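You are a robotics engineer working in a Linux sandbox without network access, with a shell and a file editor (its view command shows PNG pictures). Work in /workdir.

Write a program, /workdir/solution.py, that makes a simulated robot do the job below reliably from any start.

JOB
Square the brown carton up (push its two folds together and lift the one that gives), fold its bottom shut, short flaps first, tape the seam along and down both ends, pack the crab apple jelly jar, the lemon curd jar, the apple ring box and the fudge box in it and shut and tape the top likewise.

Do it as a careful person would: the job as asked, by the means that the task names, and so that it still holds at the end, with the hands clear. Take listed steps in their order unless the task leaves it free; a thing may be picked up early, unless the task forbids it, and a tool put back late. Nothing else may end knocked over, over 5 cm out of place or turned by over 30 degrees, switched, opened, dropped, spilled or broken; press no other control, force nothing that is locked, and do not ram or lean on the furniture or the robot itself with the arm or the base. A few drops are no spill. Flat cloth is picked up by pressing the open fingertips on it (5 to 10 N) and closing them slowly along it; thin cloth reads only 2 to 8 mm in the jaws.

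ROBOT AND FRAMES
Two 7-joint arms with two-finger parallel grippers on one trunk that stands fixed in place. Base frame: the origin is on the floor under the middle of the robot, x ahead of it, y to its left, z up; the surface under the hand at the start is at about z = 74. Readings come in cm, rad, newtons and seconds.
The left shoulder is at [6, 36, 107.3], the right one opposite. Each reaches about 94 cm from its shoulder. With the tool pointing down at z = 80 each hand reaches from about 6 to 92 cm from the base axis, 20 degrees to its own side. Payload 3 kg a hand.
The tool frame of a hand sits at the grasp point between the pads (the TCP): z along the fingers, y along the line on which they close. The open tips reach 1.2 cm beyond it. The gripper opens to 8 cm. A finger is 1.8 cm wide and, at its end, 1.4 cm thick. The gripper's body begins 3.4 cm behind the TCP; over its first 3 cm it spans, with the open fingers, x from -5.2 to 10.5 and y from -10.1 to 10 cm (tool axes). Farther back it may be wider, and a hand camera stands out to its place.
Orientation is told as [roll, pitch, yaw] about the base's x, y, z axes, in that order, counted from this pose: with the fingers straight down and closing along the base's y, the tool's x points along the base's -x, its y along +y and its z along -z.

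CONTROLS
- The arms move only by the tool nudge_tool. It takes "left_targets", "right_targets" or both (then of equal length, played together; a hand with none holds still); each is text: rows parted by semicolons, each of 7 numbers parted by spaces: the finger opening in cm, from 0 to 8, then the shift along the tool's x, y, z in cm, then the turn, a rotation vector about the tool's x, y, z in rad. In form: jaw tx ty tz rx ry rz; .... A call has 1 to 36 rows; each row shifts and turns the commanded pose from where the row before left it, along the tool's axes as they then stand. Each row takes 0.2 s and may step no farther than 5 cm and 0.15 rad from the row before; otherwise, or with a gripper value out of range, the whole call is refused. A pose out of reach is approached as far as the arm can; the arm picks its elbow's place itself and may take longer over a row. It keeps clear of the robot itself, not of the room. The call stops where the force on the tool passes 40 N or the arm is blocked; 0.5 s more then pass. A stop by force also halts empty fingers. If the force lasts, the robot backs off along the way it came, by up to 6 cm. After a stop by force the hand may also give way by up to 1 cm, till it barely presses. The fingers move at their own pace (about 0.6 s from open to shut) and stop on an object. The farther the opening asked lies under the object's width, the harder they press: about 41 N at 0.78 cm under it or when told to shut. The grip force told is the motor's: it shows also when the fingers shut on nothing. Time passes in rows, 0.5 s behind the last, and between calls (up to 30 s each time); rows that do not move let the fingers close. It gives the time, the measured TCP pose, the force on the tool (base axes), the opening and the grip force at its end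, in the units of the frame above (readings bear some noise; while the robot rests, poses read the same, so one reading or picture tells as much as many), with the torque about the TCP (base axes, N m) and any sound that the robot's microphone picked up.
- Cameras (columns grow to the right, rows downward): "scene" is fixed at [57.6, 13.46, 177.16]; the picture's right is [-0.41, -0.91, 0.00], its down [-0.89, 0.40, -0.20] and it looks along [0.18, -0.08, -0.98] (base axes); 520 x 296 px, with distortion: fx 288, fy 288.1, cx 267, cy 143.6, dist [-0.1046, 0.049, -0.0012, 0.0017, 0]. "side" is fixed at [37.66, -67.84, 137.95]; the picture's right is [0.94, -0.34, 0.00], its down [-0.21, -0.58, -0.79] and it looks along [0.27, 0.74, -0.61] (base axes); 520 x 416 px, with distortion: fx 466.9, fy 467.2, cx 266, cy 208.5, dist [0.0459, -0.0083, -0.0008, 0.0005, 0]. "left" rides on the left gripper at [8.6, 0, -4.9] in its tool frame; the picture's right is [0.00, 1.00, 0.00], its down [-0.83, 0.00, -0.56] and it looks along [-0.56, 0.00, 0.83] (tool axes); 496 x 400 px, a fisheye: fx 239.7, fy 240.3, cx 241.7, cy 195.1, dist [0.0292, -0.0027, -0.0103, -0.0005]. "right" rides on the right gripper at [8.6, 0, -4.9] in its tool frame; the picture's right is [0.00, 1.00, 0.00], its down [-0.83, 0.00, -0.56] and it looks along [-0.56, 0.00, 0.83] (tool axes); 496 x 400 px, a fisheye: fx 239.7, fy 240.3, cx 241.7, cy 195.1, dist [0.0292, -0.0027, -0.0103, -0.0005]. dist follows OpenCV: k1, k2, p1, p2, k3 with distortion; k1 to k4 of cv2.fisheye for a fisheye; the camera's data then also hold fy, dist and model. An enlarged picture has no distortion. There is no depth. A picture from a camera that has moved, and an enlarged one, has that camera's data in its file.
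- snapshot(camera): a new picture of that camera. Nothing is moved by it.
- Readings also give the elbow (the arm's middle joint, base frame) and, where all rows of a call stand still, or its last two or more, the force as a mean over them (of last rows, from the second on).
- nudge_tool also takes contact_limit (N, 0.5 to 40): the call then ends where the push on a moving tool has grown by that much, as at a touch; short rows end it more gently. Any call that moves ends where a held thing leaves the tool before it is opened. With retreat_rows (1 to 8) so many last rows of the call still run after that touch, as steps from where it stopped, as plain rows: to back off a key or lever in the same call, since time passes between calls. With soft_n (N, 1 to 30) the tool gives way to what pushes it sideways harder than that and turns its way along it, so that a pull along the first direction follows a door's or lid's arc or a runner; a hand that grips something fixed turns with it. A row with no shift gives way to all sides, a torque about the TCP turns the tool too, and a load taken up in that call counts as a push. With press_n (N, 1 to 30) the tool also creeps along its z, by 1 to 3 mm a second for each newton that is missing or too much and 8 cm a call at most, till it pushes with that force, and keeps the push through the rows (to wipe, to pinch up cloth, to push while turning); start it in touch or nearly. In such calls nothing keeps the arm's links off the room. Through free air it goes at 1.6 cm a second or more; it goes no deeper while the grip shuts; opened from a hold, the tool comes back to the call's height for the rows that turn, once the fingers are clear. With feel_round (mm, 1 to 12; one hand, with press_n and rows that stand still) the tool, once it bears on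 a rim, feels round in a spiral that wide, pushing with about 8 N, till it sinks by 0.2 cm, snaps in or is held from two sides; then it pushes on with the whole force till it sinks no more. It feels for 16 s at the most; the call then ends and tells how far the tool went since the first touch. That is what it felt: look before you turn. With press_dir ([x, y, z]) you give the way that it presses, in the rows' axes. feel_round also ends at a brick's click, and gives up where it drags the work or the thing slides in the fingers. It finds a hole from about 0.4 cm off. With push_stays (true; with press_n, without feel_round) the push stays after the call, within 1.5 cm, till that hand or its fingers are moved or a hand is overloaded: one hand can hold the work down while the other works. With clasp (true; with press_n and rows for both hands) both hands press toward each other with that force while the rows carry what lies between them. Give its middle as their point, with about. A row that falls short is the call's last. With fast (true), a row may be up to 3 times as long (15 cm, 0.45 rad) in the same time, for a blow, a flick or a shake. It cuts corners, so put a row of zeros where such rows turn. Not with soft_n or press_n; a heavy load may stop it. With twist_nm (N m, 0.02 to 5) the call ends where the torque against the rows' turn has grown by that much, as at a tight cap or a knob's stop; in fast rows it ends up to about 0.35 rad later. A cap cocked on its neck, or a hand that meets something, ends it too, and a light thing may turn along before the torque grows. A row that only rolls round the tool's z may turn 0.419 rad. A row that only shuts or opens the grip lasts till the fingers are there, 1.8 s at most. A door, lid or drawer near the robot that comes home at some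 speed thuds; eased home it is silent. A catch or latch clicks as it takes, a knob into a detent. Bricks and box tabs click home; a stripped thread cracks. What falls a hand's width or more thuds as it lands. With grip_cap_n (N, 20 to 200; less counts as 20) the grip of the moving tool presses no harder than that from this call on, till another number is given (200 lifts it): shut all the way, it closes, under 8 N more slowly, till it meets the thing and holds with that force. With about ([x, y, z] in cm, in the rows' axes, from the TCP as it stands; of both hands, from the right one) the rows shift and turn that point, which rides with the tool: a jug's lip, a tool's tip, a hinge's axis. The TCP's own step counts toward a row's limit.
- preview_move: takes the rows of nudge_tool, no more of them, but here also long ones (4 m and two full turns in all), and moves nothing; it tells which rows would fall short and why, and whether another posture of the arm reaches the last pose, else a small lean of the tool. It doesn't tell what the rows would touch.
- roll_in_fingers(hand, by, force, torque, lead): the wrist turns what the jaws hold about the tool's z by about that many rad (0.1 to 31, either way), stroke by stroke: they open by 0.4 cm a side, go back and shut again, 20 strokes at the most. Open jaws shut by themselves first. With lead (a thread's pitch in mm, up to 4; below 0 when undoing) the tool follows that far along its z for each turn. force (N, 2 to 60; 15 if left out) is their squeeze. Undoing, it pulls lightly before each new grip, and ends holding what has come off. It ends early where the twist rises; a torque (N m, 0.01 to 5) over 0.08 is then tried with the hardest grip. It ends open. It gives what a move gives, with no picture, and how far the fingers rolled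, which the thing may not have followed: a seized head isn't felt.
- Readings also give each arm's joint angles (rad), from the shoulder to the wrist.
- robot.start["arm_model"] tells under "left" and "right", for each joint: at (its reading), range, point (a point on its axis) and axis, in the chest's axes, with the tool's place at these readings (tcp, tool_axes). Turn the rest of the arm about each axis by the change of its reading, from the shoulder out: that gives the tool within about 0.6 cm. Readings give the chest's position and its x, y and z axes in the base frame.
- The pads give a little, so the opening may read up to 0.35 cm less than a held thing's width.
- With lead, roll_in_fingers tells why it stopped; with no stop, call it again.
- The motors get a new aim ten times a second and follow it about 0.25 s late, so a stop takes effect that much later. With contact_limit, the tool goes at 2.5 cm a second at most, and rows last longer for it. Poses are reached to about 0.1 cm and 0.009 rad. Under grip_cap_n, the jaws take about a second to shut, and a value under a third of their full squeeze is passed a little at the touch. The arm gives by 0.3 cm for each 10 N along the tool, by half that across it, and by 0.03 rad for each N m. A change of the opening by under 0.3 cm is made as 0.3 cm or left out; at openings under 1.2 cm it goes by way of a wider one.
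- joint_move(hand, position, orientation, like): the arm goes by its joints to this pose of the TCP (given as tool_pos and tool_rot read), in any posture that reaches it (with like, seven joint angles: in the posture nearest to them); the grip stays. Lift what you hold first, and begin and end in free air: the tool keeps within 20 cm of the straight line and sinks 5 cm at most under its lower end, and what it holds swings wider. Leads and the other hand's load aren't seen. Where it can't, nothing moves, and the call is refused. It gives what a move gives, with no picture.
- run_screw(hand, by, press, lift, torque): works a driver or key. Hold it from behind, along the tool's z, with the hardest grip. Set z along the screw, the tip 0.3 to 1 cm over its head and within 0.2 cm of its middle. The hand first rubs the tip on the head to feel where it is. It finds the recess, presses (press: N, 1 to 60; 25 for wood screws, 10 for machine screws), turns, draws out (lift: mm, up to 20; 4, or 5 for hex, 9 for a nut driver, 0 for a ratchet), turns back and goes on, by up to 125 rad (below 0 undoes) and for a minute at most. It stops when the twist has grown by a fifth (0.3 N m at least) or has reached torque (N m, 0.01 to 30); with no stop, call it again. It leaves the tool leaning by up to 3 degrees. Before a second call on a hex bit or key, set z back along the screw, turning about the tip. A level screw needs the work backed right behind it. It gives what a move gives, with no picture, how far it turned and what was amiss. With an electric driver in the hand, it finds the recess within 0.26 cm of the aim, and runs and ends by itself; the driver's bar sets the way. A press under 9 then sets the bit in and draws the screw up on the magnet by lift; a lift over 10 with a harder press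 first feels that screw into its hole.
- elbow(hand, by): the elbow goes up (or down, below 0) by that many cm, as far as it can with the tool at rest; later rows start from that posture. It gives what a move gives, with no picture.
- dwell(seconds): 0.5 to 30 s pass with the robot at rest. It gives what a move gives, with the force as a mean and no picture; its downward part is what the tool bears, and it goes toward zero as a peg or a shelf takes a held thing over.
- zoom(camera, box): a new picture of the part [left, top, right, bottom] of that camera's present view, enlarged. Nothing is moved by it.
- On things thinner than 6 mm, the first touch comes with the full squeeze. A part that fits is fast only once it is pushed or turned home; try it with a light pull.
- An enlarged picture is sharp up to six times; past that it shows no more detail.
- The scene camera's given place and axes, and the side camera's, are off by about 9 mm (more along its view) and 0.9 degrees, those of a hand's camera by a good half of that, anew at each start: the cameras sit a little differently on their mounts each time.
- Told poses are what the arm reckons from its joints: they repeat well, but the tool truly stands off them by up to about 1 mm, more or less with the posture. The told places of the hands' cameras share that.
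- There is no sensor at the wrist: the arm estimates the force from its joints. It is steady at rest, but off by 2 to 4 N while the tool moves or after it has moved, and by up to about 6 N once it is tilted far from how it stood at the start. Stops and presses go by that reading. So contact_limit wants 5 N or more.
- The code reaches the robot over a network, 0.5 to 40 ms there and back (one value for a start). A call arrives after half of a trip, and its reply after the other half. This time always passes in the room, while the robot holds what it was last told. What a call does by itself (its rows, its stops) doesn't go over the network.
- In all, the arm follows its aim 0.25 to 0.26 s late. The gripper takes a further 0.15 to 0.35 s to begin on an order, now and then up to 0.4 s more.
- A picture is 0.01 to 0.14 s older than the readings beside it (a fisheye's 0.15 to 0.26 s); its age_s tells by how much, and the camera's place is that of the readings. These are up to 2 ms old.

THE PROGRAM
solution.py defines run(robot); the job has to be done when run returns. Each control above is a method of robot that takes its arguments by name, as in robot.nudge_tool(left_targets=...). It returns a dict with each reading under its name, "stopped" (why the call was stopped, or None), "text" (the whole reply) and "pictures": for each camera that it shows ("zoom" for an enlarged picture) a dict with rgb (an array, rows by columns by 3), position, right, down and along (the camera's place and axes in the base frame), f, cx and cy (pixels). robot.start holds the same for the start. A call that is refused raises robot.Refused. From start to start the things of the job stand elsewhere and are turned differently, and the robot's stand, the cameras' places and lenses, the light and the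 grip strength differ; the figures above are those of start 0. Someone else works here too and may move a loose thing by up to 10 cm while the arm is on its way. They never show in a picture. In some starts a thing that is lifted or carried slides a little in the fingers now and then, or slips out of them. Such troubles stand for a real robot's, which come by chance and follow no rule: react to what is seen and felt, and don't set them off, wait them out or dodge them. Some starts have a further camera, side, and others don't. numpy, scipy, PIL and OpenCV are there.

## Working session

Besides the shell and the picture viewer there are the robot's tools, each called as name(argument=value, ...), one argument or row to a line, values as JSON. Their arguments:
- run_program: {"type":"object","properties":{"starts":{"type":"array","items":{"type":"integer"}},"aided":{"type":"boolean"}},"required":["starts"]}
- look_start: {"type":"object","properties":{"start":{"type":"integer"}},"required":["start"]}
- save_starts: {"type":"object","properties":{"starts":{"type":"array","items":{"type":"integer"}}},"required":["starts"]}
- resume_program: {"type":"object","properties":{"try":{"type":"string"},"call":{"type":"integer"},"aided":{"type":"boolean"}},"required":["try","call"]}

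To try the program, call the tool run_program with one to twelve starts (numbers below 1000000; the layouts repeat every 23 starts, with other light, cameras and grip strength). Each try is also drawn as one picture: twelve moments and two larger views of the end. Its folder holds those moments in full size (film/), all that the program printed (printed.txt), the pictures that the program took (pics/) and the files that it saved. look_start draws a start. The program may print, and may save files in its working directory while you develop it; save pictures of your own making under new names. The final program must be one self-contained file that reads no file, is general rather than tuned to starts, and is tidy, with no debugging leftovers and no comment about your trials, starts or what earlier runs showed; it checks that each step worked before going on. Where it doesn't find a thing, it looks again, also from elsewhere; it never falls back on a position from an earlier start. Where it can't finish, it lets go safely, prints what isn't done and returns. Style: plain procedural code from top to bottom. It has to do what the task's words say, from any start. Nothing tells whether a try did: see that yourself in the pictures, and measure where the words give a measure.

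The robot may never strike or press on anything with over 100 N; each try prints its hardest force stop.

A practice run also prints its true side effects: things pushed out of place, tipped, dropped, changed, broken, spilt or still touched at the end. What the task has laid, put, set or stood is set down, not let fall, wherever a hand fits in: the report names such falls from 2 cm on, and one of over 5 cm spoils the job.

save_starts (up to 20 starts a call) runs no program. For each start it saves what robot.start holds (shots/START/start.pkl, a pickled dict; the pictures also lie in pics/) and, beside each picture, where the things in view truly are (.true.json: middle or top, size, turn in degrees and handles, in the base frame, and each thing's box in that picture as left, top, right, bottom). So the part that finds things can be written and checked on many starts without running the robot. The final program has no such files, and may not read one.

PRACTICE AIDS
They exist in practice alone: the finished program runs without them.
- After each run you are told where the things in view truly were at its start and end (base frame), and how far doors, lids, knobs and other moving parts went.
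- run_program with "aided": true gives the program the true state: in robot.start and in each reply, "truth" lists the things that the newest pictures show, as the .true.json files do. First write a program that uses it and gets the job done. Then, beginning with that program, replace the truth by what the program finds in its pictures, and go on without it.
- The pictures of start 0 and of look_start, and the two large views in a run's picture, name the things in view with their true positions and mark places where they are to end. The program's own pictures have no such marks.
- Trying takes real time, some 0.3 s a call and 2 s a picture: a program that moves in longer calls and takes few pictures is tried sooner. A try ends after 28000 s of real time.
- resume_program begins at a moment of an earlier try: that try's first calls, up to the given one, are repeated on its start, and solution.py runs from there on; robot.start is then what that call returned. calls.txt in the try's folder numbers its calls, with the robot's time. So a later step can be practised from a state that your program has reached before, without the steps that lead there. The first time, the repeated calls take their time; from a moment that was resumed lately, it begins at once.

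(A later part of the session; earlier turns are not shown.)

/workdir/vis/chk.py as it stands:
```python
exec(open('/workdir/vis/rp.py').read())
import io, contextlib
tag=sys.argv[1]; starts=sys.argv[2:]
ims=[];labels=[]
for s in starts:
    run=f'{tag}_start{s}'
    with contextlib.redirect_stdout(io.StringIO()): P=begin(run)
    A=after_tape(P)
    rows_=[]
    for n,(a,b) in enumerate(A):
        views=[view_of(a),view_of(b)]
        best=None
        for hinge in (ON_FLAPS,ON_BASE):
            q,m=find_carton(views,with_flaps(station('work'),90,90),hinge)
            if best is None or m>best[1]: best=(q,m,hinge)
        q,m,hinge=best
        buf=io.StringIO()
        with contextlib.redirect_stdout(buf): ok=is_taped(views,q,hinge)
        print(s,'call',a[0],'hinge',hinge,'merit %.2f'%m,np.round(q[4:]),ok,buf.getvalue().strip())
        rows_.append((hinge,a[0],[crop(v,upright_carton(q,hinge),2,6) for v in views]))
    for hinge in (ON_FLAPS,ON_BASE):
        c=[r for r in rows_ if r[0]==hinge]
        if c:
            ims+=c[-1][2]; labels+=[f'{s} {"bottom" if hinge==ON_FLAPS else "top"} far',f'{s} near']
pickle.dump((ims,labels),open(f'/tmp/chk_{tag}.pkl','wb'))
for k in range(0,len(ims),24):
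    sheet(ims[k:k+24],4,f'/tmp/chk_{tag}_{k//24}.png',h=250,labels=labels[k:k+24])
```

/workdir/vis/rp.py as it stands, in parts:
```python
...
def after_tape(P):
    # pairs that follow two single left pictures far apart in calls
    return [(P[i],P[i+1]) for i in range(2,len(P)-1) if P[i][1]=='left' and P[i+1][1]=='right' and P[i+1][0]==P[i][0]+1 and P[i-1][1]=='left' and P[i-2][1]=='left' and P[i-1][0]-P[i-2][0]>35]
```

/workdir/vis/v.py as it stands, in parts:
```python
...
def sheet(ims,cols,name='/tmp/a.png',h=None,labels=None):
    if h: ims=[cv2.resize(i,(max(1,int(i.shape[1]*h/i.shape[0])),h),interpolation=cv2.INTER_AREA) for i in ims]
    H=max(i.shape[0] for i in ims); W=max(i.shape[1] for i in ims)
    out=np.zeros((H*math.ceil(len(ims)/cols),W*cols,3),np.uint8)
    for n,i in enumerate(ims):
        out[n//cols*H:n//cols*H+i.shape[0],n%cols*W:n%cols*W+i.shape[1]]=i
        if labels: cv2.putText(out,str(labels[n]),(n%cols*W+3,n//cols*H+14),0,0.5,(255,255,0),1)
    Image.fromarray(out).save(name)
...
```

```bash
cd /workdir; ls runs/097_start224/pics | grep png | sort -n | tr '\n' ' '; echo; tail -25 runs/097_start224/calls.txt | cut -c1-150
```

```text
000_left.png 000_right.png 000_scene.png 000_side.png 004_left.png 005_right.png 009_left.png 010_right.png 013_left.png 014_right.png 018_left.png 021_left.png 037_right.png 052_left.png 068_right.png 083_left.png 084_right.png 094_left.png 095_right.png 113_left.png 114_right.png 132_left.png 133_right.png 148_left.png 149_right.png 161_left.png 162_right.png 181_left.png 182_right.png 190_left.png 195_left.png 204_left.png 216_right.png 225_left.png 253_left.png 258_left.png 259_right.png 268_left.png 269_right.png 286_left.png 287_right.png 301_left.png 302_right.png 316_left.png 317_right.png 322_left.png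 335_left.png 338_left.png 339_right.png 344_right.png 357_right.png 360_left.png 361_right.png 366_left.png 379_left.png 382_left.png 383_right.png 388_right.png 401_right.png 404_left.png 405_right.png 417_left.png 418_right.png 429_left.png 430_right.png 447_left.png 448_right.png 455_left.png 460_left.png 469_left.png 479_right.png 488_left.png 513_left.png 518_left.png 519_right.png 
442 1017.2 s nudge_tool
443 1021.2 s nudge_tool
444 1022.3 s nudge_tool
445 1023.5 s nudge_tool
446 1024.6 s nudge_tool
447 1026.7 s nudge_tool
448 1029.7 s nudge_tool
449 1030.8 s nudge_tool
450 1037.0 s nudge_tool
451 1038.1 s nudge_tool
452 1039.6 s nudge_tool
453 1040.8 s nudge_tool
454 1042.2 s nudge_tool
455 1047.5 s nudge_tool
456 1049.6 s joint_move
457 1051.3 s nudge_tool
458 1052.3 s dwell
459 1052.4 s snapshot
460 1057.8 s nudge_tool
461 1061.4 s joint_move
462 1064.9 s nudge_tool
463 1065.9 s dwell
464 1066.0 s snapshot
465 1066.0 s snapshot
466 1070.4 s nudge_tool
```

```bash
cd /workdir/vis; sed -i "s/P\[i-1\]\[0\]-P\[i-2\]\[0\]>35\]/P[i-1][0]-P[i-2][0]>20]/" rp.py; python3 chk.py 097 224 225 226 227 228 229 230 231 232 233 234 235
```

```text
224 call 258 hinge 17.05 merit 0.62 [89. 87. 90. 87.] True tape 0.77 [0.22 0.87]
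224 call 518 hinge 9.8 merit 0.67 [89. 88. 90. 89.] True tape 0.74 [0.19 0.79]
225 call 262 hinge 17.05 merit 0.58 [89. 87. 90. 86.] True tape 0.75 [0.2  0.88]
225 call 532 hinge 9.8 merit 0.65 [89. 88. 90. 89.] True tape 0.77 [0.16 0.68]
226 call 236 hinge 17.05 merit 0.58 [89. 88. 90. 87.] True tape 0.75 [0.22 0.91]
226 call 496 hinge 9.8 merit 0.65 [89. 88. 90. 89.] True tape 0.74 [0.22 0.66]
227 call 251 hinge 17.05 merit 0.65 [89. 90. 90. 89.] False tape 0.18 [0.03 0.93]
227 call 335 hinge 17.05 merit 0.63 [89. 89. 90. 88.] True tape 0.71 [0.25 0.92]
227 call 593 hinge 9.8 merit 0.65 [90. 88. 90. 90.] True tape 0.71 [0.25 0.7 ]
228 call 252 hinge 17.05 merit 0.60 [89. 88. 90. 87.] True tape 0.75 [0.21 0.89]
228 call 585 hinge 9.8 merit 0.63 [89. 89. 90. 90.] True tape 0.75 [0.22 0.71]
229 call 239 hinge 17.05 merit 0.58 [89. 86. 89. 87.] True tape 0.74 [0.22 0.91]
229 call 509 hinge 9.8 merit 0.65 [89. 88. 90. 89.] True tape 0.73 [0.23 0.62]
230 call 238 hinge 17.05 merit 0.62 [89. 88. 90. 86.] True tape 0.76 [0.21 0.86]
230 call 500 hinge 9.8 merit 0.66 [89. 88. 90. 89.] True tape 0.78 [0.15 0.67]
231 call 253 hinge 17.05 merit 0.57 [90. 88. 90. 87.] True tape 0.76 [0.24 0.91]
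231 call 513 hinge 9.8 merit 0.63 [90. 88. 90. 90.] True tape 0.75 [0.31 0.76]
232 call 251 hinge 17.05 merit 0.61 [89. 87. 90. 87.] True tape 0.75 [0.23 0.88]
232 call 511 hinge 9.8 merit 0.65 [89. 88. 90. 89.] True tape 0.73 [0.3  0.68]
233 call 612 hinge 9.8 merit 0.64 [90. 88. 90. 90.] True tape 0.73 [0.2  0.73]
234 call 251 hinge 17.05 merit 0.57 [89. 87. 90. 86.] True tape 0.74 [0.22 0.87]
234 call 543 hinge 9.8 merit 0.64 [89. 88. 90. 89.] True tape 0.72 [0.2  0.63]
235 call 284 hinge 17.05 merit 0.57 [89. 88. 90. 87.] True tape 0.72 [0.22 0.86]
235 call 553 hinge 9.8 merit 0.60 [90. 89. 90. 90.] True tape 0.73 [0.27 0.72]
```

View /tmp/chk_097_0.png

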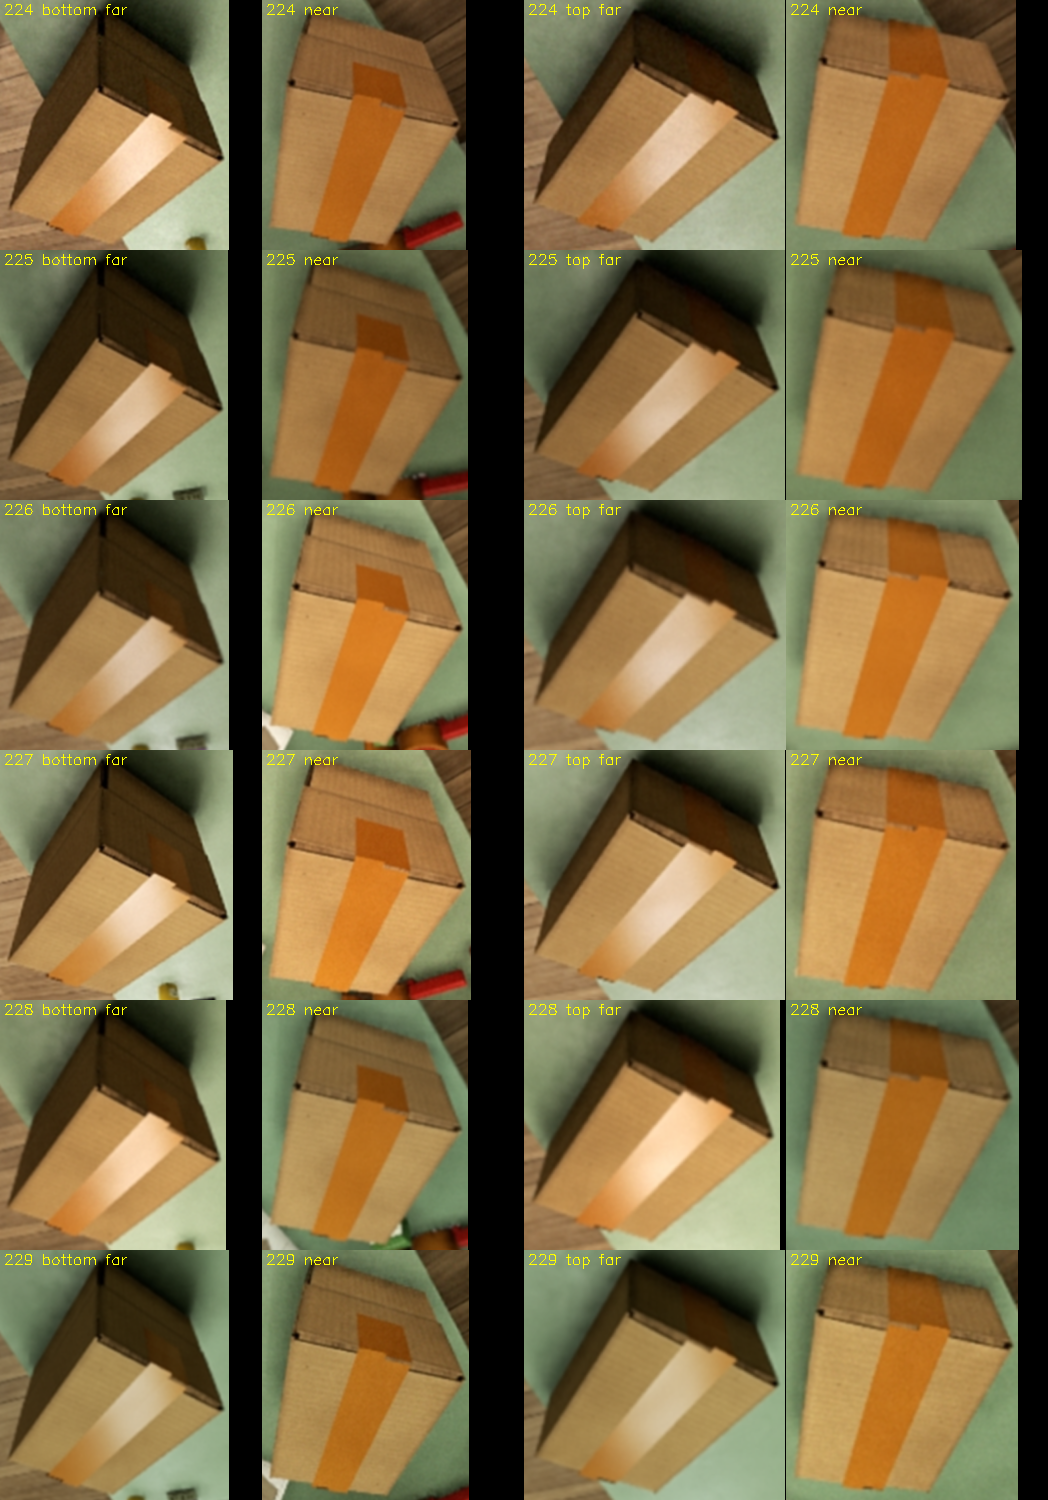

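View /tmp/chk_097_1.png

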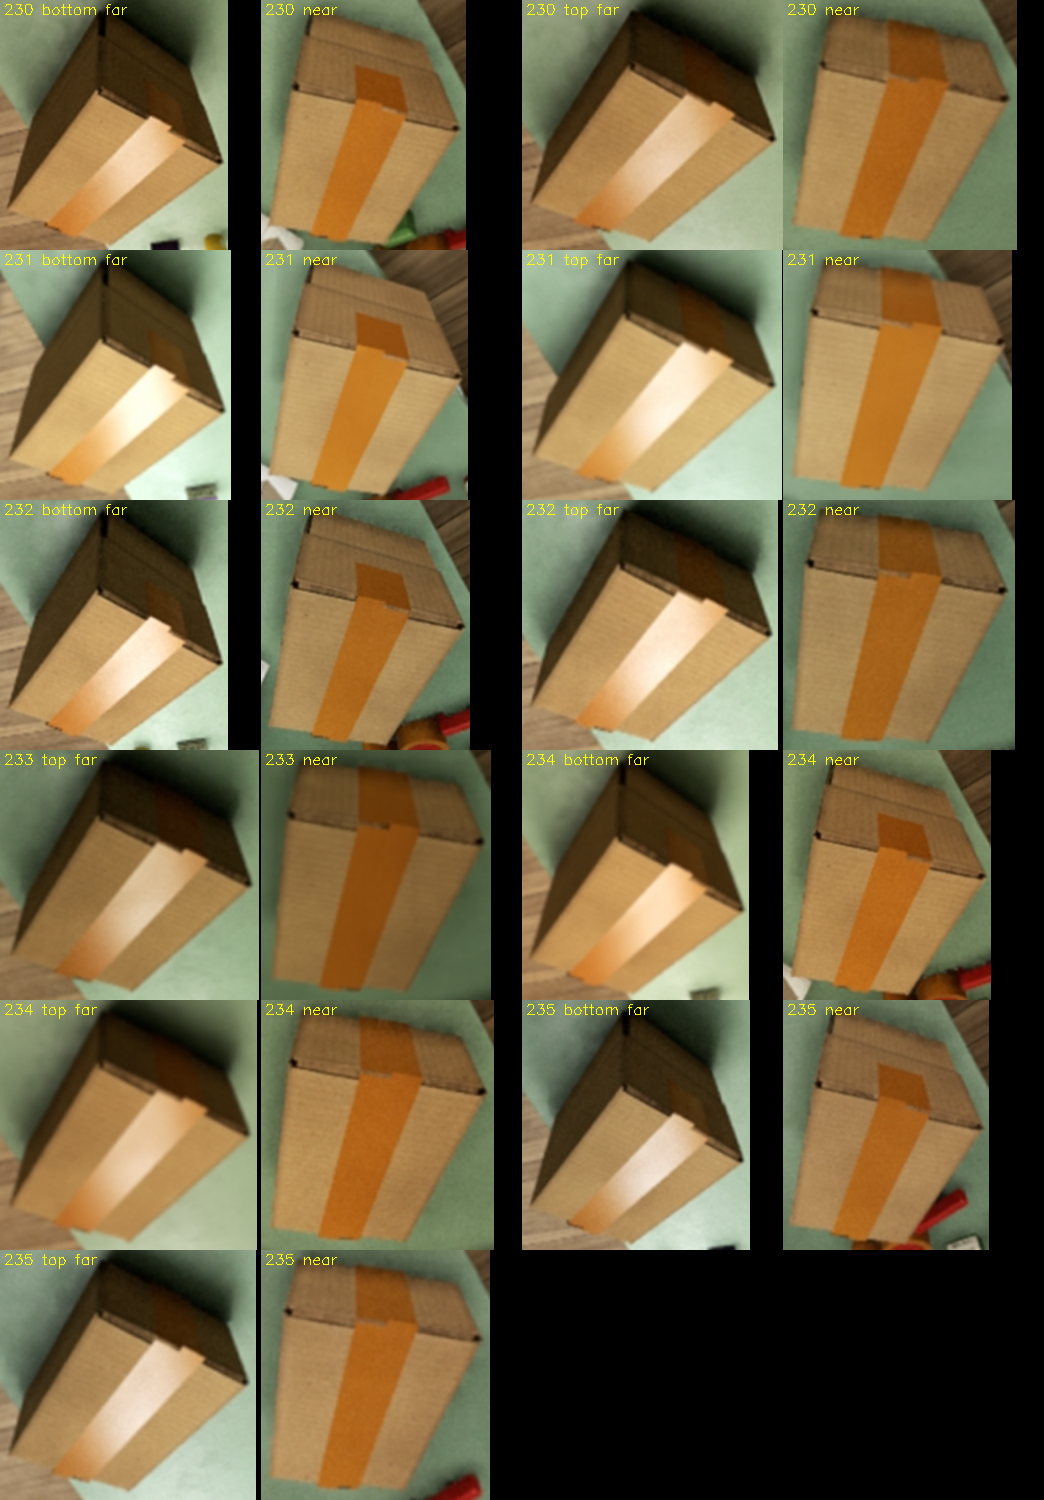

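```bash
cd /workdir; for s in 228 233 235; do echo == $s; ls runs/097_start$s/pics | grep png | sort -n | sed 's/.png//; s/_left/L/; s/_right/R/' | tr '\n' ' '; echo; grep -n -i -E "stop|left the" runs/097_start$s/calls.txt | head; done
```

```text
== 228
000L 000R 000_scene 000_side 004L 005R 009L 010R 013L 014R 018L 033L 048R 063R 078L 079R 089L 090R 108L 109R 127L 128R 143L 144R 157L 158R 177L 178R 186L 191L 200L 210R 220L 246L 252L 253R 261L 262R 279L 280R 294L 295R 309L 310R 315L 328L 331L 332R 337R 350R 353L 354R 359L 372L 375L 376R 381R 394R 397L 398R 410L 411R 422L 423R 440L 441R 448L 453L 468L 471L 474L 477L 478R 495L 498L 501L 507L 513L 514R 520L 525L 533L 545R 555L 580L 585L 586R 
== 233
000L 000R 000_scene 000_side 004L 005R 009L 010R 013L 014R 018R 033L 048R 063L 079L 080R 090L 091R 109L 110R 128L 129R 144L 145R 157L 158R 177L 178R 186L 191L 200L 209R 218L 244L 247L 250L 255L 258L 261L 264L 265R 276L 277R 282L 286L 289L 292L 293R 309L 312L 315L 319L 320R 337L 340L 343L 350L 355L 356R 364L 365R 381L 382R 396L 397R 411L 412R 417L 430L 433L 434R 439R 452R 455L 456R 461L 473L 477L 478R 483R 495R 498L 499R 511L 512R 523L 524R 541L 542R 549L 554L 562L 573R 582L 607L 612L 613R 
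== 235
000L 000R 000_scene 000_side 004L 005R 009L 010R 013L 014R 018L 033R 048R 063L 078L 081L 085L 089L 104L 105R 114L 115R 133L 134R 152L 153R 168L 169R 181L 182R 201L 202R 210L 215L 224L 234R 244L 279L 284L 285R 294L 295R 312L 313R 326L 327R 342L 343R 348L 361L 364L 365R 370R 383R 386L 387R 392L 405L 408L 409R 414R 426R 430L 431R 442L 443R 454L 455R 472L 473R 481L 486L 494L 505R 515L 548L 553L 554R 
```

```bash
cd /workdir/vis; cat > chk2.py <<'E'
exec(open('/workdir/vis/rp.py').read())
def im(s,n):
    f=glob.glob(f'/workdir/runs/097_start{s}/pics/{n:03d}_*.png')[0]
    return np.array(Image.open(f).convert('RGB'))
L=[(233,355),(233,356),(233,247),(233,258),(228,453),(228,468),(228,471),(228,477),(235,63),(235,78),(235,81),(235,89)]
ims=[im(*e) for e in L]
ims[0]=np.uint8(255*(ims[0]/255.)**0.6)
sheet(ims,4,'/tmp/a.png',h=300,labels=[f'{s}/{n}' for s,n in L])
E
python3 chk2.py; cd ..; for s in 233; do sed -n 215,232p runs/097_start$s/calls.txt | tr '\n' ';'; done
```

```text
215 474.2 s nudge_tool;216 475.2 s dwell;217 475.3 s snapshot;218 478.0 s nudge_tool;219 479.0 s dwell;220 479.0 s snapshot;221 481.6 s nudge_tool;222 482.6 s dwell;223 482.6 s snapshot;224 488.8 s nudge_tool;225 489.8 s dwell;226 489.9 s snapshot;227 489.9 s snapshot;228 494.3 s nudge_tool;229 500.0 s joint_move;230 504.3 s nudge_tool;231 507.6 s nudge_tool;232 508.9 s nudge_tool;
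```

View /tmp/a.png

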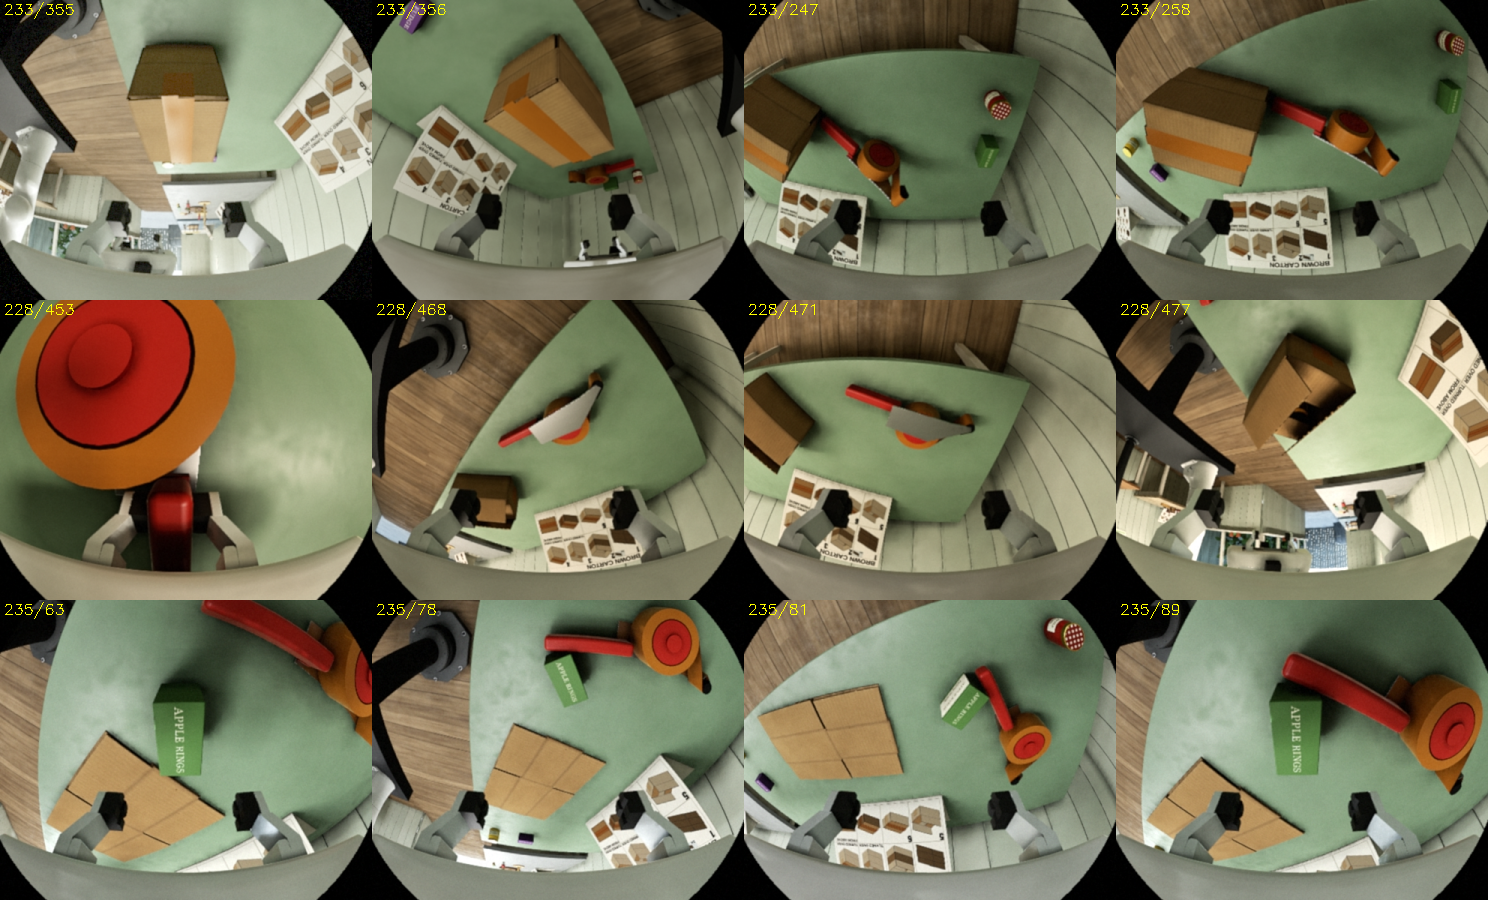

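run_program(
  starts=[236,237,238,239,240,241,242,243,244,245,246],
  aided=false,
)

```text
start 236: the program ran to its end; ended at 1060 s after 469 calls; force stops 0; side effects: none; picture: runs/098_start236/film.png
truly, at the start (base frame, cm): brown carton middle [73.1, 16.9, 74.2], turned -83.0 degrees; crab apple jelly jar middle [53.3, 22.6, 77.1], turned -68.0 degrees; brown carton inside top [69.0, 16.4, 81.8], turned -83.0 degrees; lemon curd jar middle [61.5, -12.8, 77.1], turned -172.0 degrees; apple ring box middle [65.3, 38.0, 77.0], turned 84.0 degrees; fudge box middle [72.8, -14.9, 76.0], turned -88.0 degrees; brown carton back bottom flap middle [66.3, 1.0, 75.1], turned to 0.0 degrees (shut 90.0, open 0.0); brown carton left bottom flap middle [64.6, 18.9, 74.8], turned to 0.0 degrees (shut 90.0, open 0.0); brown carton back wall middle [74.9, 2.0, 75.1], turned to 178.0 degrees (shut 90.0, open 0.0); brown carton front bottom flap middle [64.6, 15.9, 74.2], turned to 0.0 degrees (shut 90.0, open 0.0); brown carton left wall middle [72.8, 19.9, 74.8], turned to 2.0 degrees (shut 90.0, open 0.0); brown carton back top flap middle [83.4, 3.0, 75.1], turned to 0.0 degrees (shut 90.0, open 0.0)
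truly, at the end (base frame, cm): brown carton middle [72.6, -6.7, 79.0], turned -140.0 degrees; crab apple jelly jar middle [66.2, -7.5, 77.8], turned -77.0 degrees; brown carton inside top [67.7, -0.8, 74.8], turned -140.0 degrees; lemon curd jar middle [68.6, 5.2, 77.8], turned -71.0 degrees; apple ring box middle [72.9, -0.2, 77.7], turned -50.0 degrees; fudge box middle [61.7, -1.8, 76.7], turned -50.0 degrees; brown carton right top flap middle [62.0, -5.3, 83.4], turned to 89.7 degrees (shut 90.0, open 0.0); brown carton right wall middle [59.2, -7.8, 79.0], turned to 87.5 degrees (shut 90.0, open 0.0); brown carton back top flap middle [64.7, 1.8, 83.8], turned to 90.0 degrees (shut 90.0, open 0.0); brown carton front top flap middle [70.1, -3.8, 83.8], turned to 90.0 degrees (shut 90.0, open 0.0); brown carton back wall middle [62.3, 4.7, 79.0], turned to 92.5 degrees (shut 90.0, open 0.0); brown carton left top flap middle [72.8, 3.2, 83.4], turned to 89.7 degrees (shut 90.0, open 0.0); brown carton left wall middle [75.7, 5.8, 79.0], turned to 87.5 degrees (shut 90.0, open 0.0); brown carton back bottom flap middle [64.7, 1.8, 74.2], turned to 90.0 degrees (shut 90.0, open 0.0); brown carton front bottom flap middle [70.1, -3.8, 74.2], turned to 90.0 degrees (shut 90.0, open 0.0); brown carton left bottom flap middle [72.8, 3.2, 74.5], turned to 89.7 degrees (shut 90.0, open 0.0)
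truly, parts that move: brown carton back bottom flap turns from 90 (shut) to 0 (open) degrees: 0 at the start, -1.5 to 90.3 on the way, 90 at the end; brown carton left bottom flap turns from 90 (shut) to 0 (open) degrees: 0 at the start, 0 to 113.4 on the way, 89.7 at the end; brown carton back wall turns from 90 (shut) to 0 (open) degrees: 178 at the start, 45 to 178 on the way, 92.5 at the end; brown carton front bottom flap turns from 90 (shut) to 0 (open) degrees: 0 at the start, -2.7 to 90.3 on the way, 90 at the end; brown carton left wall turns from 90 (shut) to 0 (open) degrees: 2 at the start, 2 to 135 on the way, 87.5 at the end; brown carton back top flap turns from 90 (shut) to 0 (open) degrees: 0 at the start, -126.2 to 90.3 on the way, 90 at the end; brown carton left top flap turns from 90 (shut) to 0 (open) degrees: 0 at the start, -124.9 to 101.4 on the way, 89.7 at the end; brown carton front top flap turns from 90 (shut) to 0 (open) degrees: 0 at the start, -126.8 to 90.3 on the way, 90 at the end
The carton is packed and taped.

start 237: the program ran to its end; ended at 1066 s after 478 calls; force stops 0; side effects: none; picture: runs/098_start237/film.png
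truly, at the start (base frame, cm): brown carton middle [71.0, 1.0, 74.2], turned -80.0 degrees; crab apple jelly jar middle [59.2, 18.8, 77.1], turned -79.0 degrees; brown carton inside top [66.9, 0.3, 81.8], turned -80.0 degrees; lemon curd jar middle [84.0, -28.2, 77.1], turned 51.0 degrees; apple ring box middle [69.8, 17.9, 77.0], turned 44.0 degrees; fudge box middle [71.9, -42.3, 76.0], turned 120.0 degrees; brown carton back bottom flap middle [65.1, -15.2, 75.1], turned to 0.0 degrees (shut 90.0, open 0.0); brown carton back wall middle [73.6, -13.7, 75.1], turned to 178.0 degrees (shut 90.0, open 0.0); brown carton front bottom flap middle [62.5, -0.4, 74.2], turned to 0.0 degrees (shut 90.0, open 0.0); brown carton left bottom flap middle [62.4, 2.6, 74.8], turned to 0.0 degrees (shut 90.0, open 0.0); red tape gun middle [77.1, 35.1, 76.9], turned -22.0 degrees; brown carton left wall middle [70.5, 4.0, 74.8], turned to 2.0 degrees (shut 90.0, open 0.0); brown carton back top flap middle [82.1, -12.2, 75.1], turned to 0.0 degrees (shut 90.0, open 0.0); brown carton left top flap middle [78.6, 5.4, 74.8], turned to 0.0 degrees (shut 90.0, open 0.0)
truly, at the end (base frame, cm): brown carton middle [73.8, -5.6, 79.0], turned -138.0 degrees; crab apple jelly jar middle [67.7, -6.4, 77.8], turned -82.0 degrees; brown carton inside top [68.7, 0.2, 74.8], turned -138.0 degrees; lemon curd jar middle [68.9, 6.3, 77.8], turned 172.0 degrees; apple ring box middle [73.8, 0.9, 77.7], turned -48.0 degrees; fudge box middle [62.7, -1.2, 76.7], turned -49.0 degrees; brown carton right top flap middle [63.2, -4.5, 83.4], turned to 89.7 degrees (shut 90.0, open 0.0); brown carton right wall middle [60.5, -7.2, 79.0], turned to 87.5 degrees (shut 90.0, open 0.0); brown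 carton back top flap middle [65.6, 2.6, 83.8], turned to 89.9 degrees (shut 90.0, open 0.0); brown carton back wall middle [63.1, 5.5, 79.0], turned to 92.5 degrees (shut 90.0, open 0.0); red tape gun middle [77.9, 34.6, 76.9], turned -20.0 degrees; brown carton left top flap middle [73.7, 4.4, 83.4], turned to 89.7 degrees (shut 90.0, open 0.0); brown carton front top flap middle [71.3, -2.7, 83.8], turned to 90.0 degrees (shut 90.0, open 0.0); brown carton left wall middle [76.4, 7.1, 79.0], turned to 87.5 degrees (shut 90.0, open 0.0); brown carton back bottom flap middle [65.6, 2.6, 74.2], turned to 90.0 degrees (shut 90.0, open 0.0); brown carton left bottom flap middle [73.7, 4.4, 74.5], turned to 89.7 degrees (shut 90.0, open 0.0)
truly, parts that move: brown carton back bottom flap turns from 90 (shut) to 0 (open) degrees: 0 at the start, -1.5 to 90.3 on the way, 90 at the end; brown carton back wall turns from 90 (shut) to 0 (open) degrees: 178 at the start, 45 to 178 on the way, 92.5 at the end; brown carton front bottom flap turns from 90 (shut) to 0 (open) degrees: 0 at the start, -0.7 to 90.3 on the way, 90 at the end; brown carton left bottom flap turns from 90 (shut) to 0 (open) degrees: 0 at the start, 0 to 112 on the way, 89.7 at the end; brown carton left wall turns from 90 (shut) to 0 (open) degrees: 2 at the start, 2 to 135 on the way, 87.5 at the end; brown carton back top flap turns from 90 (shut) to 0 (open) degrees: 0 at the start, -126.7 to 90.3 on the way, 89.9 at the end; brown carton left top flap turns from 90 (shut) to 0 (open) degrees: 0 at the start, -126.8 to 101.5 on the way, 89.7 at the end; brown carton front top flap turns from 90 (shut) to 0 (open) degrees: 0 at the start, -125.5 to 90.3 on the way, 90 at the end
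The carton is packed and taped.

start 238: the program ran to its end; ended at 1027 s after 458 calls; force stops 0; side effects: none; picture: runs/098_start238/film.png
truly, at the start (base frame, cm): crab apple jelly jar middle [65.0, 28.1, 77.1], turned -50.0 degrees; brown carton inside top [68.2, 6.5, 81.8], turned -89.0 degrees; lemon curd jar middle [72.6, -29.3, 77.1], turned -41.0 degrees; apple ring box middle [90.3, 26.2, 77.0], turned 1.0 degrees; fudge box middle [89.9, -23.3, 76.0], turned 60.0 degrees; brown carton left bottom flap middle [64.1, 9.4, 74.8], turned to 0.0 degrees (shut 90.0, open 0.0); brown carton front bottom flap middle [63.8, 6.4, 74.2], turned to 0.0 degrees (shut 90.0, open 0.0); brown carton back bottom flap middle [64.0, -8.6, 75.1], turned to 0.0 degrees (shut 90.0, open 0.0); brown carton right bottom flap middle [64.4, -11.6, 74.4], turned to -0.0 degrees (shut 90.0, open 0.0); brown carton left wall middle [72.4, 9.6, 74.8], turned to 2.0 degrees (shut 90.0, open 0.0); brown carton right wall middle [72.6, -11.5, 74.4], turned to 2.0 degrees (shut 90.0, open 0.0); brown carton back wall middle [72.6, -8.4, 75.1], turned to 178.0 degrees (shut 90.0, open 0.0); red tape gun middle [75.5, 41.2, 76.9], turned -2.0 degrees; brown carton left top flap middle [80.6, 9.7, 74.8], turned to 0.0 degrees (shut 90.0, open 0.0)
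truly, at the end (base frame, cm): brown carton middle [73.9, -6.2, 79.0], turned -139.0 degrees; crab apple jelly jar middle [67.4, -6.8, 77.8], turned -46.0 degrees; brown carton inside top [68.9, -0.4, 74.8], turned -139.0 degrees; lemon curd jar middle [69.5, 5.6, 77.8], turned 76.0 degrees; apple ring box middle [73.9, 0.3, 77.7], turned -50.0 degrees; fudge box middle [62.8, -1.6, 76.7], turned 130.0 degrees; brown carton right top flap middle [63.4, -4.9, 83.4], turned to 89.7 degrees (shut 90.0, open 0.0); brown carton right wall middle [60.6, -7.5, 79.0], turned to 87.5 degrees (shut 90.0, open 0.0); brown carton back top flap middle [66.0, 2.2, 83.8], turned to 89.9 degrees (shut 90.0, open 0.0); brown carton back wall middle [63.5, 5.1, 79.0], turned to 92.5 degrees (shut 90.0, open 0.0); brown carton front top flap middle [71.5, -3.3, 83.8], turned to 90.0 degrees (shut 90.0, open 0.0); red tape gun middle [76.1, 41.5, 76.9], turned -1.0 degrees; brown carton left top flap middle [74.0, 3.8, 83.4], turned to 89.7 degrees (shut 90.0, open 0.0); brown carton right bottom flap middle [63.4, -4.9, 74.5], turned to 89.7 degrees (shut 90.0, open 0.0); brown carton left wall middle [76.8, 6.4, 79.0], turned to 87.5 degrees (shut 90.0, open 0.0); brown carton back bottom flap middle [66.0, 2.2, 74.2], turned to 90.0 degrees (shut 90.0, open 0.0)
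truly, parts that move: brown carton left bottom flap turns from 90 (shut) to 0 (open) degrees: 0 at the start, 0 to 113.3 on the way, 89.7 at the end; brown carton front bottom flap turns from 90 (shut) to 0 (open) degrees: 0 at the start, -1.5 to 90.3 on the way, 90 at the end; brown carton back bottom flap turns from 90 (shut) to 0 (open) degrees: 0 at the start, -1.5 to 90.3 on the way, 90 at the end; brown carton right bottom flap turns from 90 (shut) to 0 (open) degrees: -0 at the start, -0 to 117.2 on the way, 89.7 at the end; brown carton left wall turns from 90 (shut) to 0 (open) degrees: 2 at the start, 2 to 135 on the way, 87.5 at the end; brown carton right wall turns from 90 (shut) to 0 (open) degrees: 2 at the start, 2 to 135 on the way, 87.5 at the end; brown carton back wall turns from 90 (shut) to 0 (open) degrees: 178 at the start, 45 to 178 on the way, 92.5 at the end; brown carton left top flap turns from 90 (shut) to 0 (open) degrees: 0 at the start, -124.4 to 103.3 on the way, 89.7 at the end
The carton is packed and taped.

start 239: the program ran to its end; ended at 1063 s after 476 calls; force stops 0; side effects: none; picture: runs/098_start239/film.png
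truly, at the start (base frame, cm): brown carton middle [68.4, 6.2, 74.2], turned -87.0 degrees; crab apple jelly jar middle [72.7, 26.3, 77.1], turned 41.0 degrees; brown carton inside top [64.2, 5.9, 81.8], turned -87.0 degrees; lemon curd jar middle [61.5, -22.2, 77.1], turned 28.0 degrees; apple ring box middle [58.9, 24.0, 77.0], turned -86.0 degrees; fudge box middle [73.7, -23.5, 76.0], turned 1.0 degrees; brown carton back bottom flap middle [60.6, -9.3, 75.1], turned to 0.0 degrees (shut 90.0, open 0.0); brown carton left bottom flap middle [60.0, 8.7, 74.8], turned to 0.0 degrees (shut 90.0, open 0.0); red tape gun middle [75.6, 43.4, 76.9], turned 8.0 degrees; brown carton left wall middle [68.2, 9.2, 74.8], turned to 2.0 degrees (shut 90.0, open 0.0); brown carton right wall middle [69.3, -11.8, 74.4], turned to 2.0 degrees (shut 90.0, open 0.0); brown carton back wall middle [69.2, -8.8, 75.1], turned to 178.0 degrees (shut 90.0, open 0.0); brown carton front bottom flap middle [59.8, 5.7, 74.2], turned to 0.0 degrees (shut 90.0, open 0.0); brown carton left top flap middle [76.5, 9.6, 74.8], turned to 0.0 degrees (shut 90.0, open 0.0); brown carton front top flap middle [77.0, 6.6, 74.2], turned to 0.0 degrees (shut 90.0, open 0.0); brown carton right top flap middle [77.6, -11.4, 74.4], turned to -0.0 degrees (shut 90.0, open 0.0)
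truly, at the end (base frame, cm): brown carton middle [73.2, -6.6, 79.0], turned -141.0 degrees; crab apple jelly jar middle [66.8, -7.0, 77.8], turned 20.0 degrees; brown carton inside top [68.4, -0.6, 74.8], turned -141.0 degrees; lemon curd jar middle [69.1, 5.4, 77.8], turned 136.0 degrees; apple ring box middle [73.5, 0.0, 77.7], turned -52.0 degrees; fudge box middle [62.3, -1.4, 76.7], turned 129.0 degrees; brown carton right top flap middle [62.7, -4.9, 83.4], turned to 89.7 degrees (shut 90.0, open 0.0); brown carton right wall middle [59.8, -7.4, 79.0], turned to 87.5 degrees (shut 90.0, open 0.0); brown carton back top flap middle [65.5, 2.0, 83.8], turned to 89.9 degrees (shut 90.0, open 0.0); brown carton front top flap middle [70.8, -3.6, 83.8], turned to 90.0 degrees (shut 90.0, open 0.0); brown carton back wall middle [63.1, 5.0, 79.0], turned to 92.5 degrees (shut 90.0, open 0.0); brown carton left top flap middle [73.6, 3.4, 83.4], turned to 89.7 degrees (shut 90.0, open 0.0); red tape gun middle [76.6, 43.8, 76.9], turned 10.0 degrees; brown carton left wall middle [76.5, 5.9, 79.0], turned to 87.5 degrees (shut 90.0, open 0.0); brown carton back bottom flap middle [65.5, 2.0, 74.2], turned to 90.0 degrees (shut 90.0, open 0.0); brown carton front bottom flap middle [70.8, -3.6, 74.2], turned to 90.0 degrees (shut 90.0, open 0.0)
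truly, parts that move: brown carton back bottom flap turns from 90 (shut) to 0 (open) degrees: 0 at the start, -1.5 to 90.3 on the way, 90 at the end; brown carton left bottom flap turns from 90 (shut) to 0 (open) degrees: 0 at the start, 0 to 114 on the way, 89.7 at the end; brown carton left wall turns from 90 (shut) to 0 (open) degrees: 2 at the start, 2 to 135 on the way, 87.5 at the end; brown carton right wall turns from 90 (shut) to 0 (open) degrees: 2 at the start, 2 to 135 on the way, 87.5 at the end; brown carton back wall turns from 90 (shut) to 0 (open) degrees: 178 at the start, 45 to 178 on the way, 92.5 at the end; brown carton front bottom flap turns from 90 (shut) to 0 (open) degrees: 0 at the start, -3.3 to 90.3 on the way, 90 at the end; brown carton left top flap turns from 90 (shut) to 0 (open) degrees: 0 at the start, -123.9 to 104 on the way, 89.7 at the end; brown carton front top flap turns from 90 (shut) to 0 (open) degrees: 0 at the start, -122.5 to 90.3 on the way, 90 at the end
The carton is packed and taped.

start 240: the program ran to its end; ended at 1026 s after 450 calls; force stops 0; side effects: none; picture: runs/098_start240/film.png
truly, at the start (base frame, cm): brown carton middle [67.3, 1.0, 74.2], turned -77.0 degrees; crab apple jelly jar middle [64.2, 31.7, 77.1], turned 142.0 degrees; brown carton inside top [63.2, 0.0, 81.8], turned -77.0 degrees; lemon curd jar middle [60.4, -32.0, 77.1], turned 33.0 degrees; apple ring box middle [91.9, 22.9, 77.0], turned 94.0 degrees; fudge box middle [79.2, -31.5, 76.0], turned -68.0 degrees; brown carton back bottom flap middle [62.3, -15.6, 75.1], turned to 0.0 degrees (shut 90.0, open 0.0); brown carton left bottom flap middle [58.6, 2.1, 74.8], turned to 0.0 degrees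 (shut 90.0, open 0.0); brown carton left wall middle [66.6, 3.9, 74.8], turned to 2.0 degrees (shut 90.0, open 0.0); brown carton front bottom flap middle [58.9, -1.0, 74.2], turned to 0.0 degrees (shut 90.0, open 0.0); brown carton back wall middle [70.7, -13.6, 75.1], turned to 178.0 degrees (shut 90.0, open 0.0); brown carton left top flap middle [74.7, 5.8, 74.8], turned to 0.0 degrees (shut 90.0, open 0.0); brown carton front top flap middle [75.7, 2.9, 74.2], turned to 0.0 degrees (shut 90.0, open 0.0)
truly, at the end (base frame, cm): brown carton middle [72.9, -6.7, 79.0], turned -141.0 degrees; crab apple jelly jar middle [66.5, -7.3, 77.8], turned 116.0 degrees; brown carton inside top [68.0, -0.8, 74.8], turned -141.0 degrees; lemon curd jar middle [68.7, 5.2, 77.8], turned 152.0 degrees; apple ring box middle [73.2, -0.3, 77.7], turned -51.0 degrees; fudge box middle [61.8, -2.0, 76.7], turned 129.0 degrees; brown carton right top flap middle [62.4, -5.2, 83.4], turned to 89.7 degrees (shut 90.0, open 0.0); brown carton right wall middle [59.5, -7.7, 79.0], turned to 87.5 degrees (shut 90.0, open 0.0); brown carton back top flap middle [65.1, 1.8, 83.8], turned to 89.9 degrees (shut 90.0, open 0.0); brown carton front top flap middle [70.5, -3.7, 83.8], turned to 90.0 degrees (shut 90.0, open 0.0); brown carton back wall middle [62.7, 4.8, 79.0], turned to 92.5 degrees (shut 90.0, open 0.0); brown carton left top flap middle [73.2, 3.3, 83.4], turned to 89.7 degrees (shut 90.0, open 0.0); brown carton left wall middle [76.0, 5.8, 79.0], turned to 87.5 degrees (shut 90.0, open 0.0); brown carton back bottom flap middle [65.1, 1.8, 74.2], turned to 90.0 degrees (shut 90.0, open 0.0); brown carton front bottom flap middle [70.5, -3.7, 74.2], turned to 90.0 degrees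 (shut 90.0, open 0.0); brown carton left bottom flap middle [73.2, 3.3, 74.5], turned to 89.7 degrees (shut 90.0, open 0.0)
truly, parts that move: brown carton back bottom flap turns from 90 (shut) to 0 (open) degrees: 0 at the start, -1.5 to 90.3 on the way, 90 at the end; brown carton left bottom flap turns from 90 (shut) to 0 (open) degrees: 0 at the start, 0 to 113.1 on the way, 89.7 at the end; brown carton left wall turns from 90 (shut) to 0 (open) degrees: 2 at the start, 2 to 135 on the way, 87.5 at the end; brown carton front bottom flap turns from 90 (shut) to 0 (open) degrees: 0 at the start, -0.8 to 90.3 on the way, 90 at the end; brown carton back wall turns from 90 (shut) to 0 (open) degrees: 178 at the start, 45 to 178 on the way, 92.5 at the end; brown carton left top flap turns from 90 (shut) to 0 (open) degrees: 0 at the start, -123.8 to 104 on the way, 89.7 at the end; brown carton front top flap turns from 90 (shut) to 0 (open) degrees: 0 at the start, -126.4 to 90.3 on the way, 90 at the end; brown carton back top flap turns from 90 (shut) to 0 (open) degrees: 0 at the start, -124.1 to 90.3 on the way, 89.9 at the end
The carton is packed and taped.

start 241: the program ran to its end; ended at 1155 s after 518 calls; force stops 0; side effects: none; picture: runs/098_start241/film.png
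truly, at the start (base frame, cm): brown carton middle [72.7, -8.7, 74.2], turned -88.0 degrees; crab apple jelly jar middle [60.7, 6.5, 77.1], turned 118.0 degrees; brown carton inside top [68.5, -8.8, 81.8], turned -88.0 degrees; lemon curd jar middle [63.8, -41.0, 77.1], turned -127.0 degrees; apple ring box middle [85.8, 15.0, 77.0], turned 17.0 degrees; fudge box middle [83.4, -40.4, 76.0], turned -101.0 degrees; brown carton left bottom flap middle [64.4, -6.0, 74.8], turned to 0.0 degrees (shut 90.0, open 0.0); brown carton right bottom flap middle [65.1, -27.0, 74.4], turned to -0.0 degrees (shut 90.0, open 0.0); brown carton back bottom flap middle [64.6, -24.0, 75.1], turned to 0.0 degrees (shut 90.0, open 0.0); brown carton left wall middle [72.6, -5.7, 74.8], turned to 2.0 degrees (shut 90.0, open 0.0); red tape gun middle [77.9, 28.8, 76.9], turned 0.0 degrees; brown carton front bottom flap middle [64.1, -9.0, 74.2], turned to 0.0 degrees (shut 90.0, open 0.0); brown carton right wall middle [73.4, -26.7, 74.4], turned to 2.0 degrees (shut 90.0, open 0.0); brown carton back wall middle [73.3, -23.6, 75.1], turned to 178.0 degrees (shut 90.0, open 0.0); brown carton left top flap middle [80.9, -5.4, 74.8], turned to 0.0 degrees (shut 90.0, open 0.0); brown carton front top flap middle [81.4, -8.4, 74.2], turned to 0.0 degrees (shut 90.0, open 0.0)
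truly, at the end (base frame, cm): brown carton middle [73.0, -6.0, 79.0], turned -139.0 degrees; crab apple jelly jar middle [66.9, -6.9, 77.8], turned 130.0 degrees; brown carton inside top [68.0, -0.2, 74.8], turned -139.0 degrees; lemon curd jar middle [68.6, 5.7, 77.8], turned 4.0 degrees; apple ring box middle [73.3, 0.3, 77.7], turned -49.0 degrees; fudge box middle [61.7, -1.5, 76.7], turned -49.0 degrees; brown carton right top flap middle [62.5, -4.8, 83.4], turned to 89.7 degrees (shut 90.0, open 0.0); brown carton right wall middle [59.7, -7.4, 79.0], turned to 87.5 degrees (shut 90.0, open 0.0); brown carton back top flap middle [65.0, 2.3, 83.8], turned to 89.9 degrees (shut 90.0, open 0.0); brown carton back wall middle [62.5, 5.2, 79.0], turned to 92.5 degrees (shut 90.0, open 0.0); brown carton front top flap middle [70.5, -3.2, 83.8], turned to 90.0 degrees (shut 90.0, open 0.0); brown carton left top flap middle [73.1, 3.9, 83.4], turned to 89.7 degrees (shut 90.0, open 0.0); red tape gun middle [78.8, 28.8, 76.9], turned 2.0 degrees; brown carton left wall middle [75.8, 6.6, 79.0], turned to 87.5 degrees (shut 90.0, open 0.0); brown carton back bottom flap middle [65.0, 2.3, 74.2], turned to 90.0 degrees (shut 90.0, open 0.0); brown carton front bottom flap middle [70.5, -3.2, 74.2], turned to 90.0 degrees (shut 90.0, open 0.0)
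truly, parts that move: brown carton left bottom flap turns from 90 (shut) to 0 (open) degrees: 0 at the start, 0 to 112.6 on the way, 89.7 at the end; brown carton right bottom flap turns from 90 (shut) to 0 (open) degrees: -0 at the start, -0 to 116 on the way, 89.7 at the end; brown carton back bottom flap turns from 90 (shut) to 0 (open) degrees: 0 at the start, -1.5 to 90.3 on the way, 90 at the end; brown carton left wall turns from 90 (shut) to 0 (open) degrees: 2 at the start, 2 to 135 on the way, 87.5 at the end; brown carton front bottom flap turns from 90 (shut) to 0 (open) degrees: 0 at the start, -1 to 90.4 on the way, 90 at the end; brown carton right wall turns from 90 (shut) to 0 (open) degrees: 2 at the start, 2 to 135 on the way, 87.5 at the end; brown carton back wall turns from 90 (shut) to 0 (open) degrees: 178 at the start, 45 to 178 on the way, 92.5 at the end; brown carton left top flap turns from 90 (shut) to 0 (open) degrees: 0 at the start, -122.7 to 103.5 on the way, 89.7 at the end
Trouble: a move did not finish: stopped in row 9 (right hand): the arm was blocked (hand on something outside); the commanded pose is now the measured one
The carton is packed and taped.

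start 242: the program ran to its end; ended at 1109 s after 491 calls; force stops 0; side effects: none; picture: runs/098_start242/film.png
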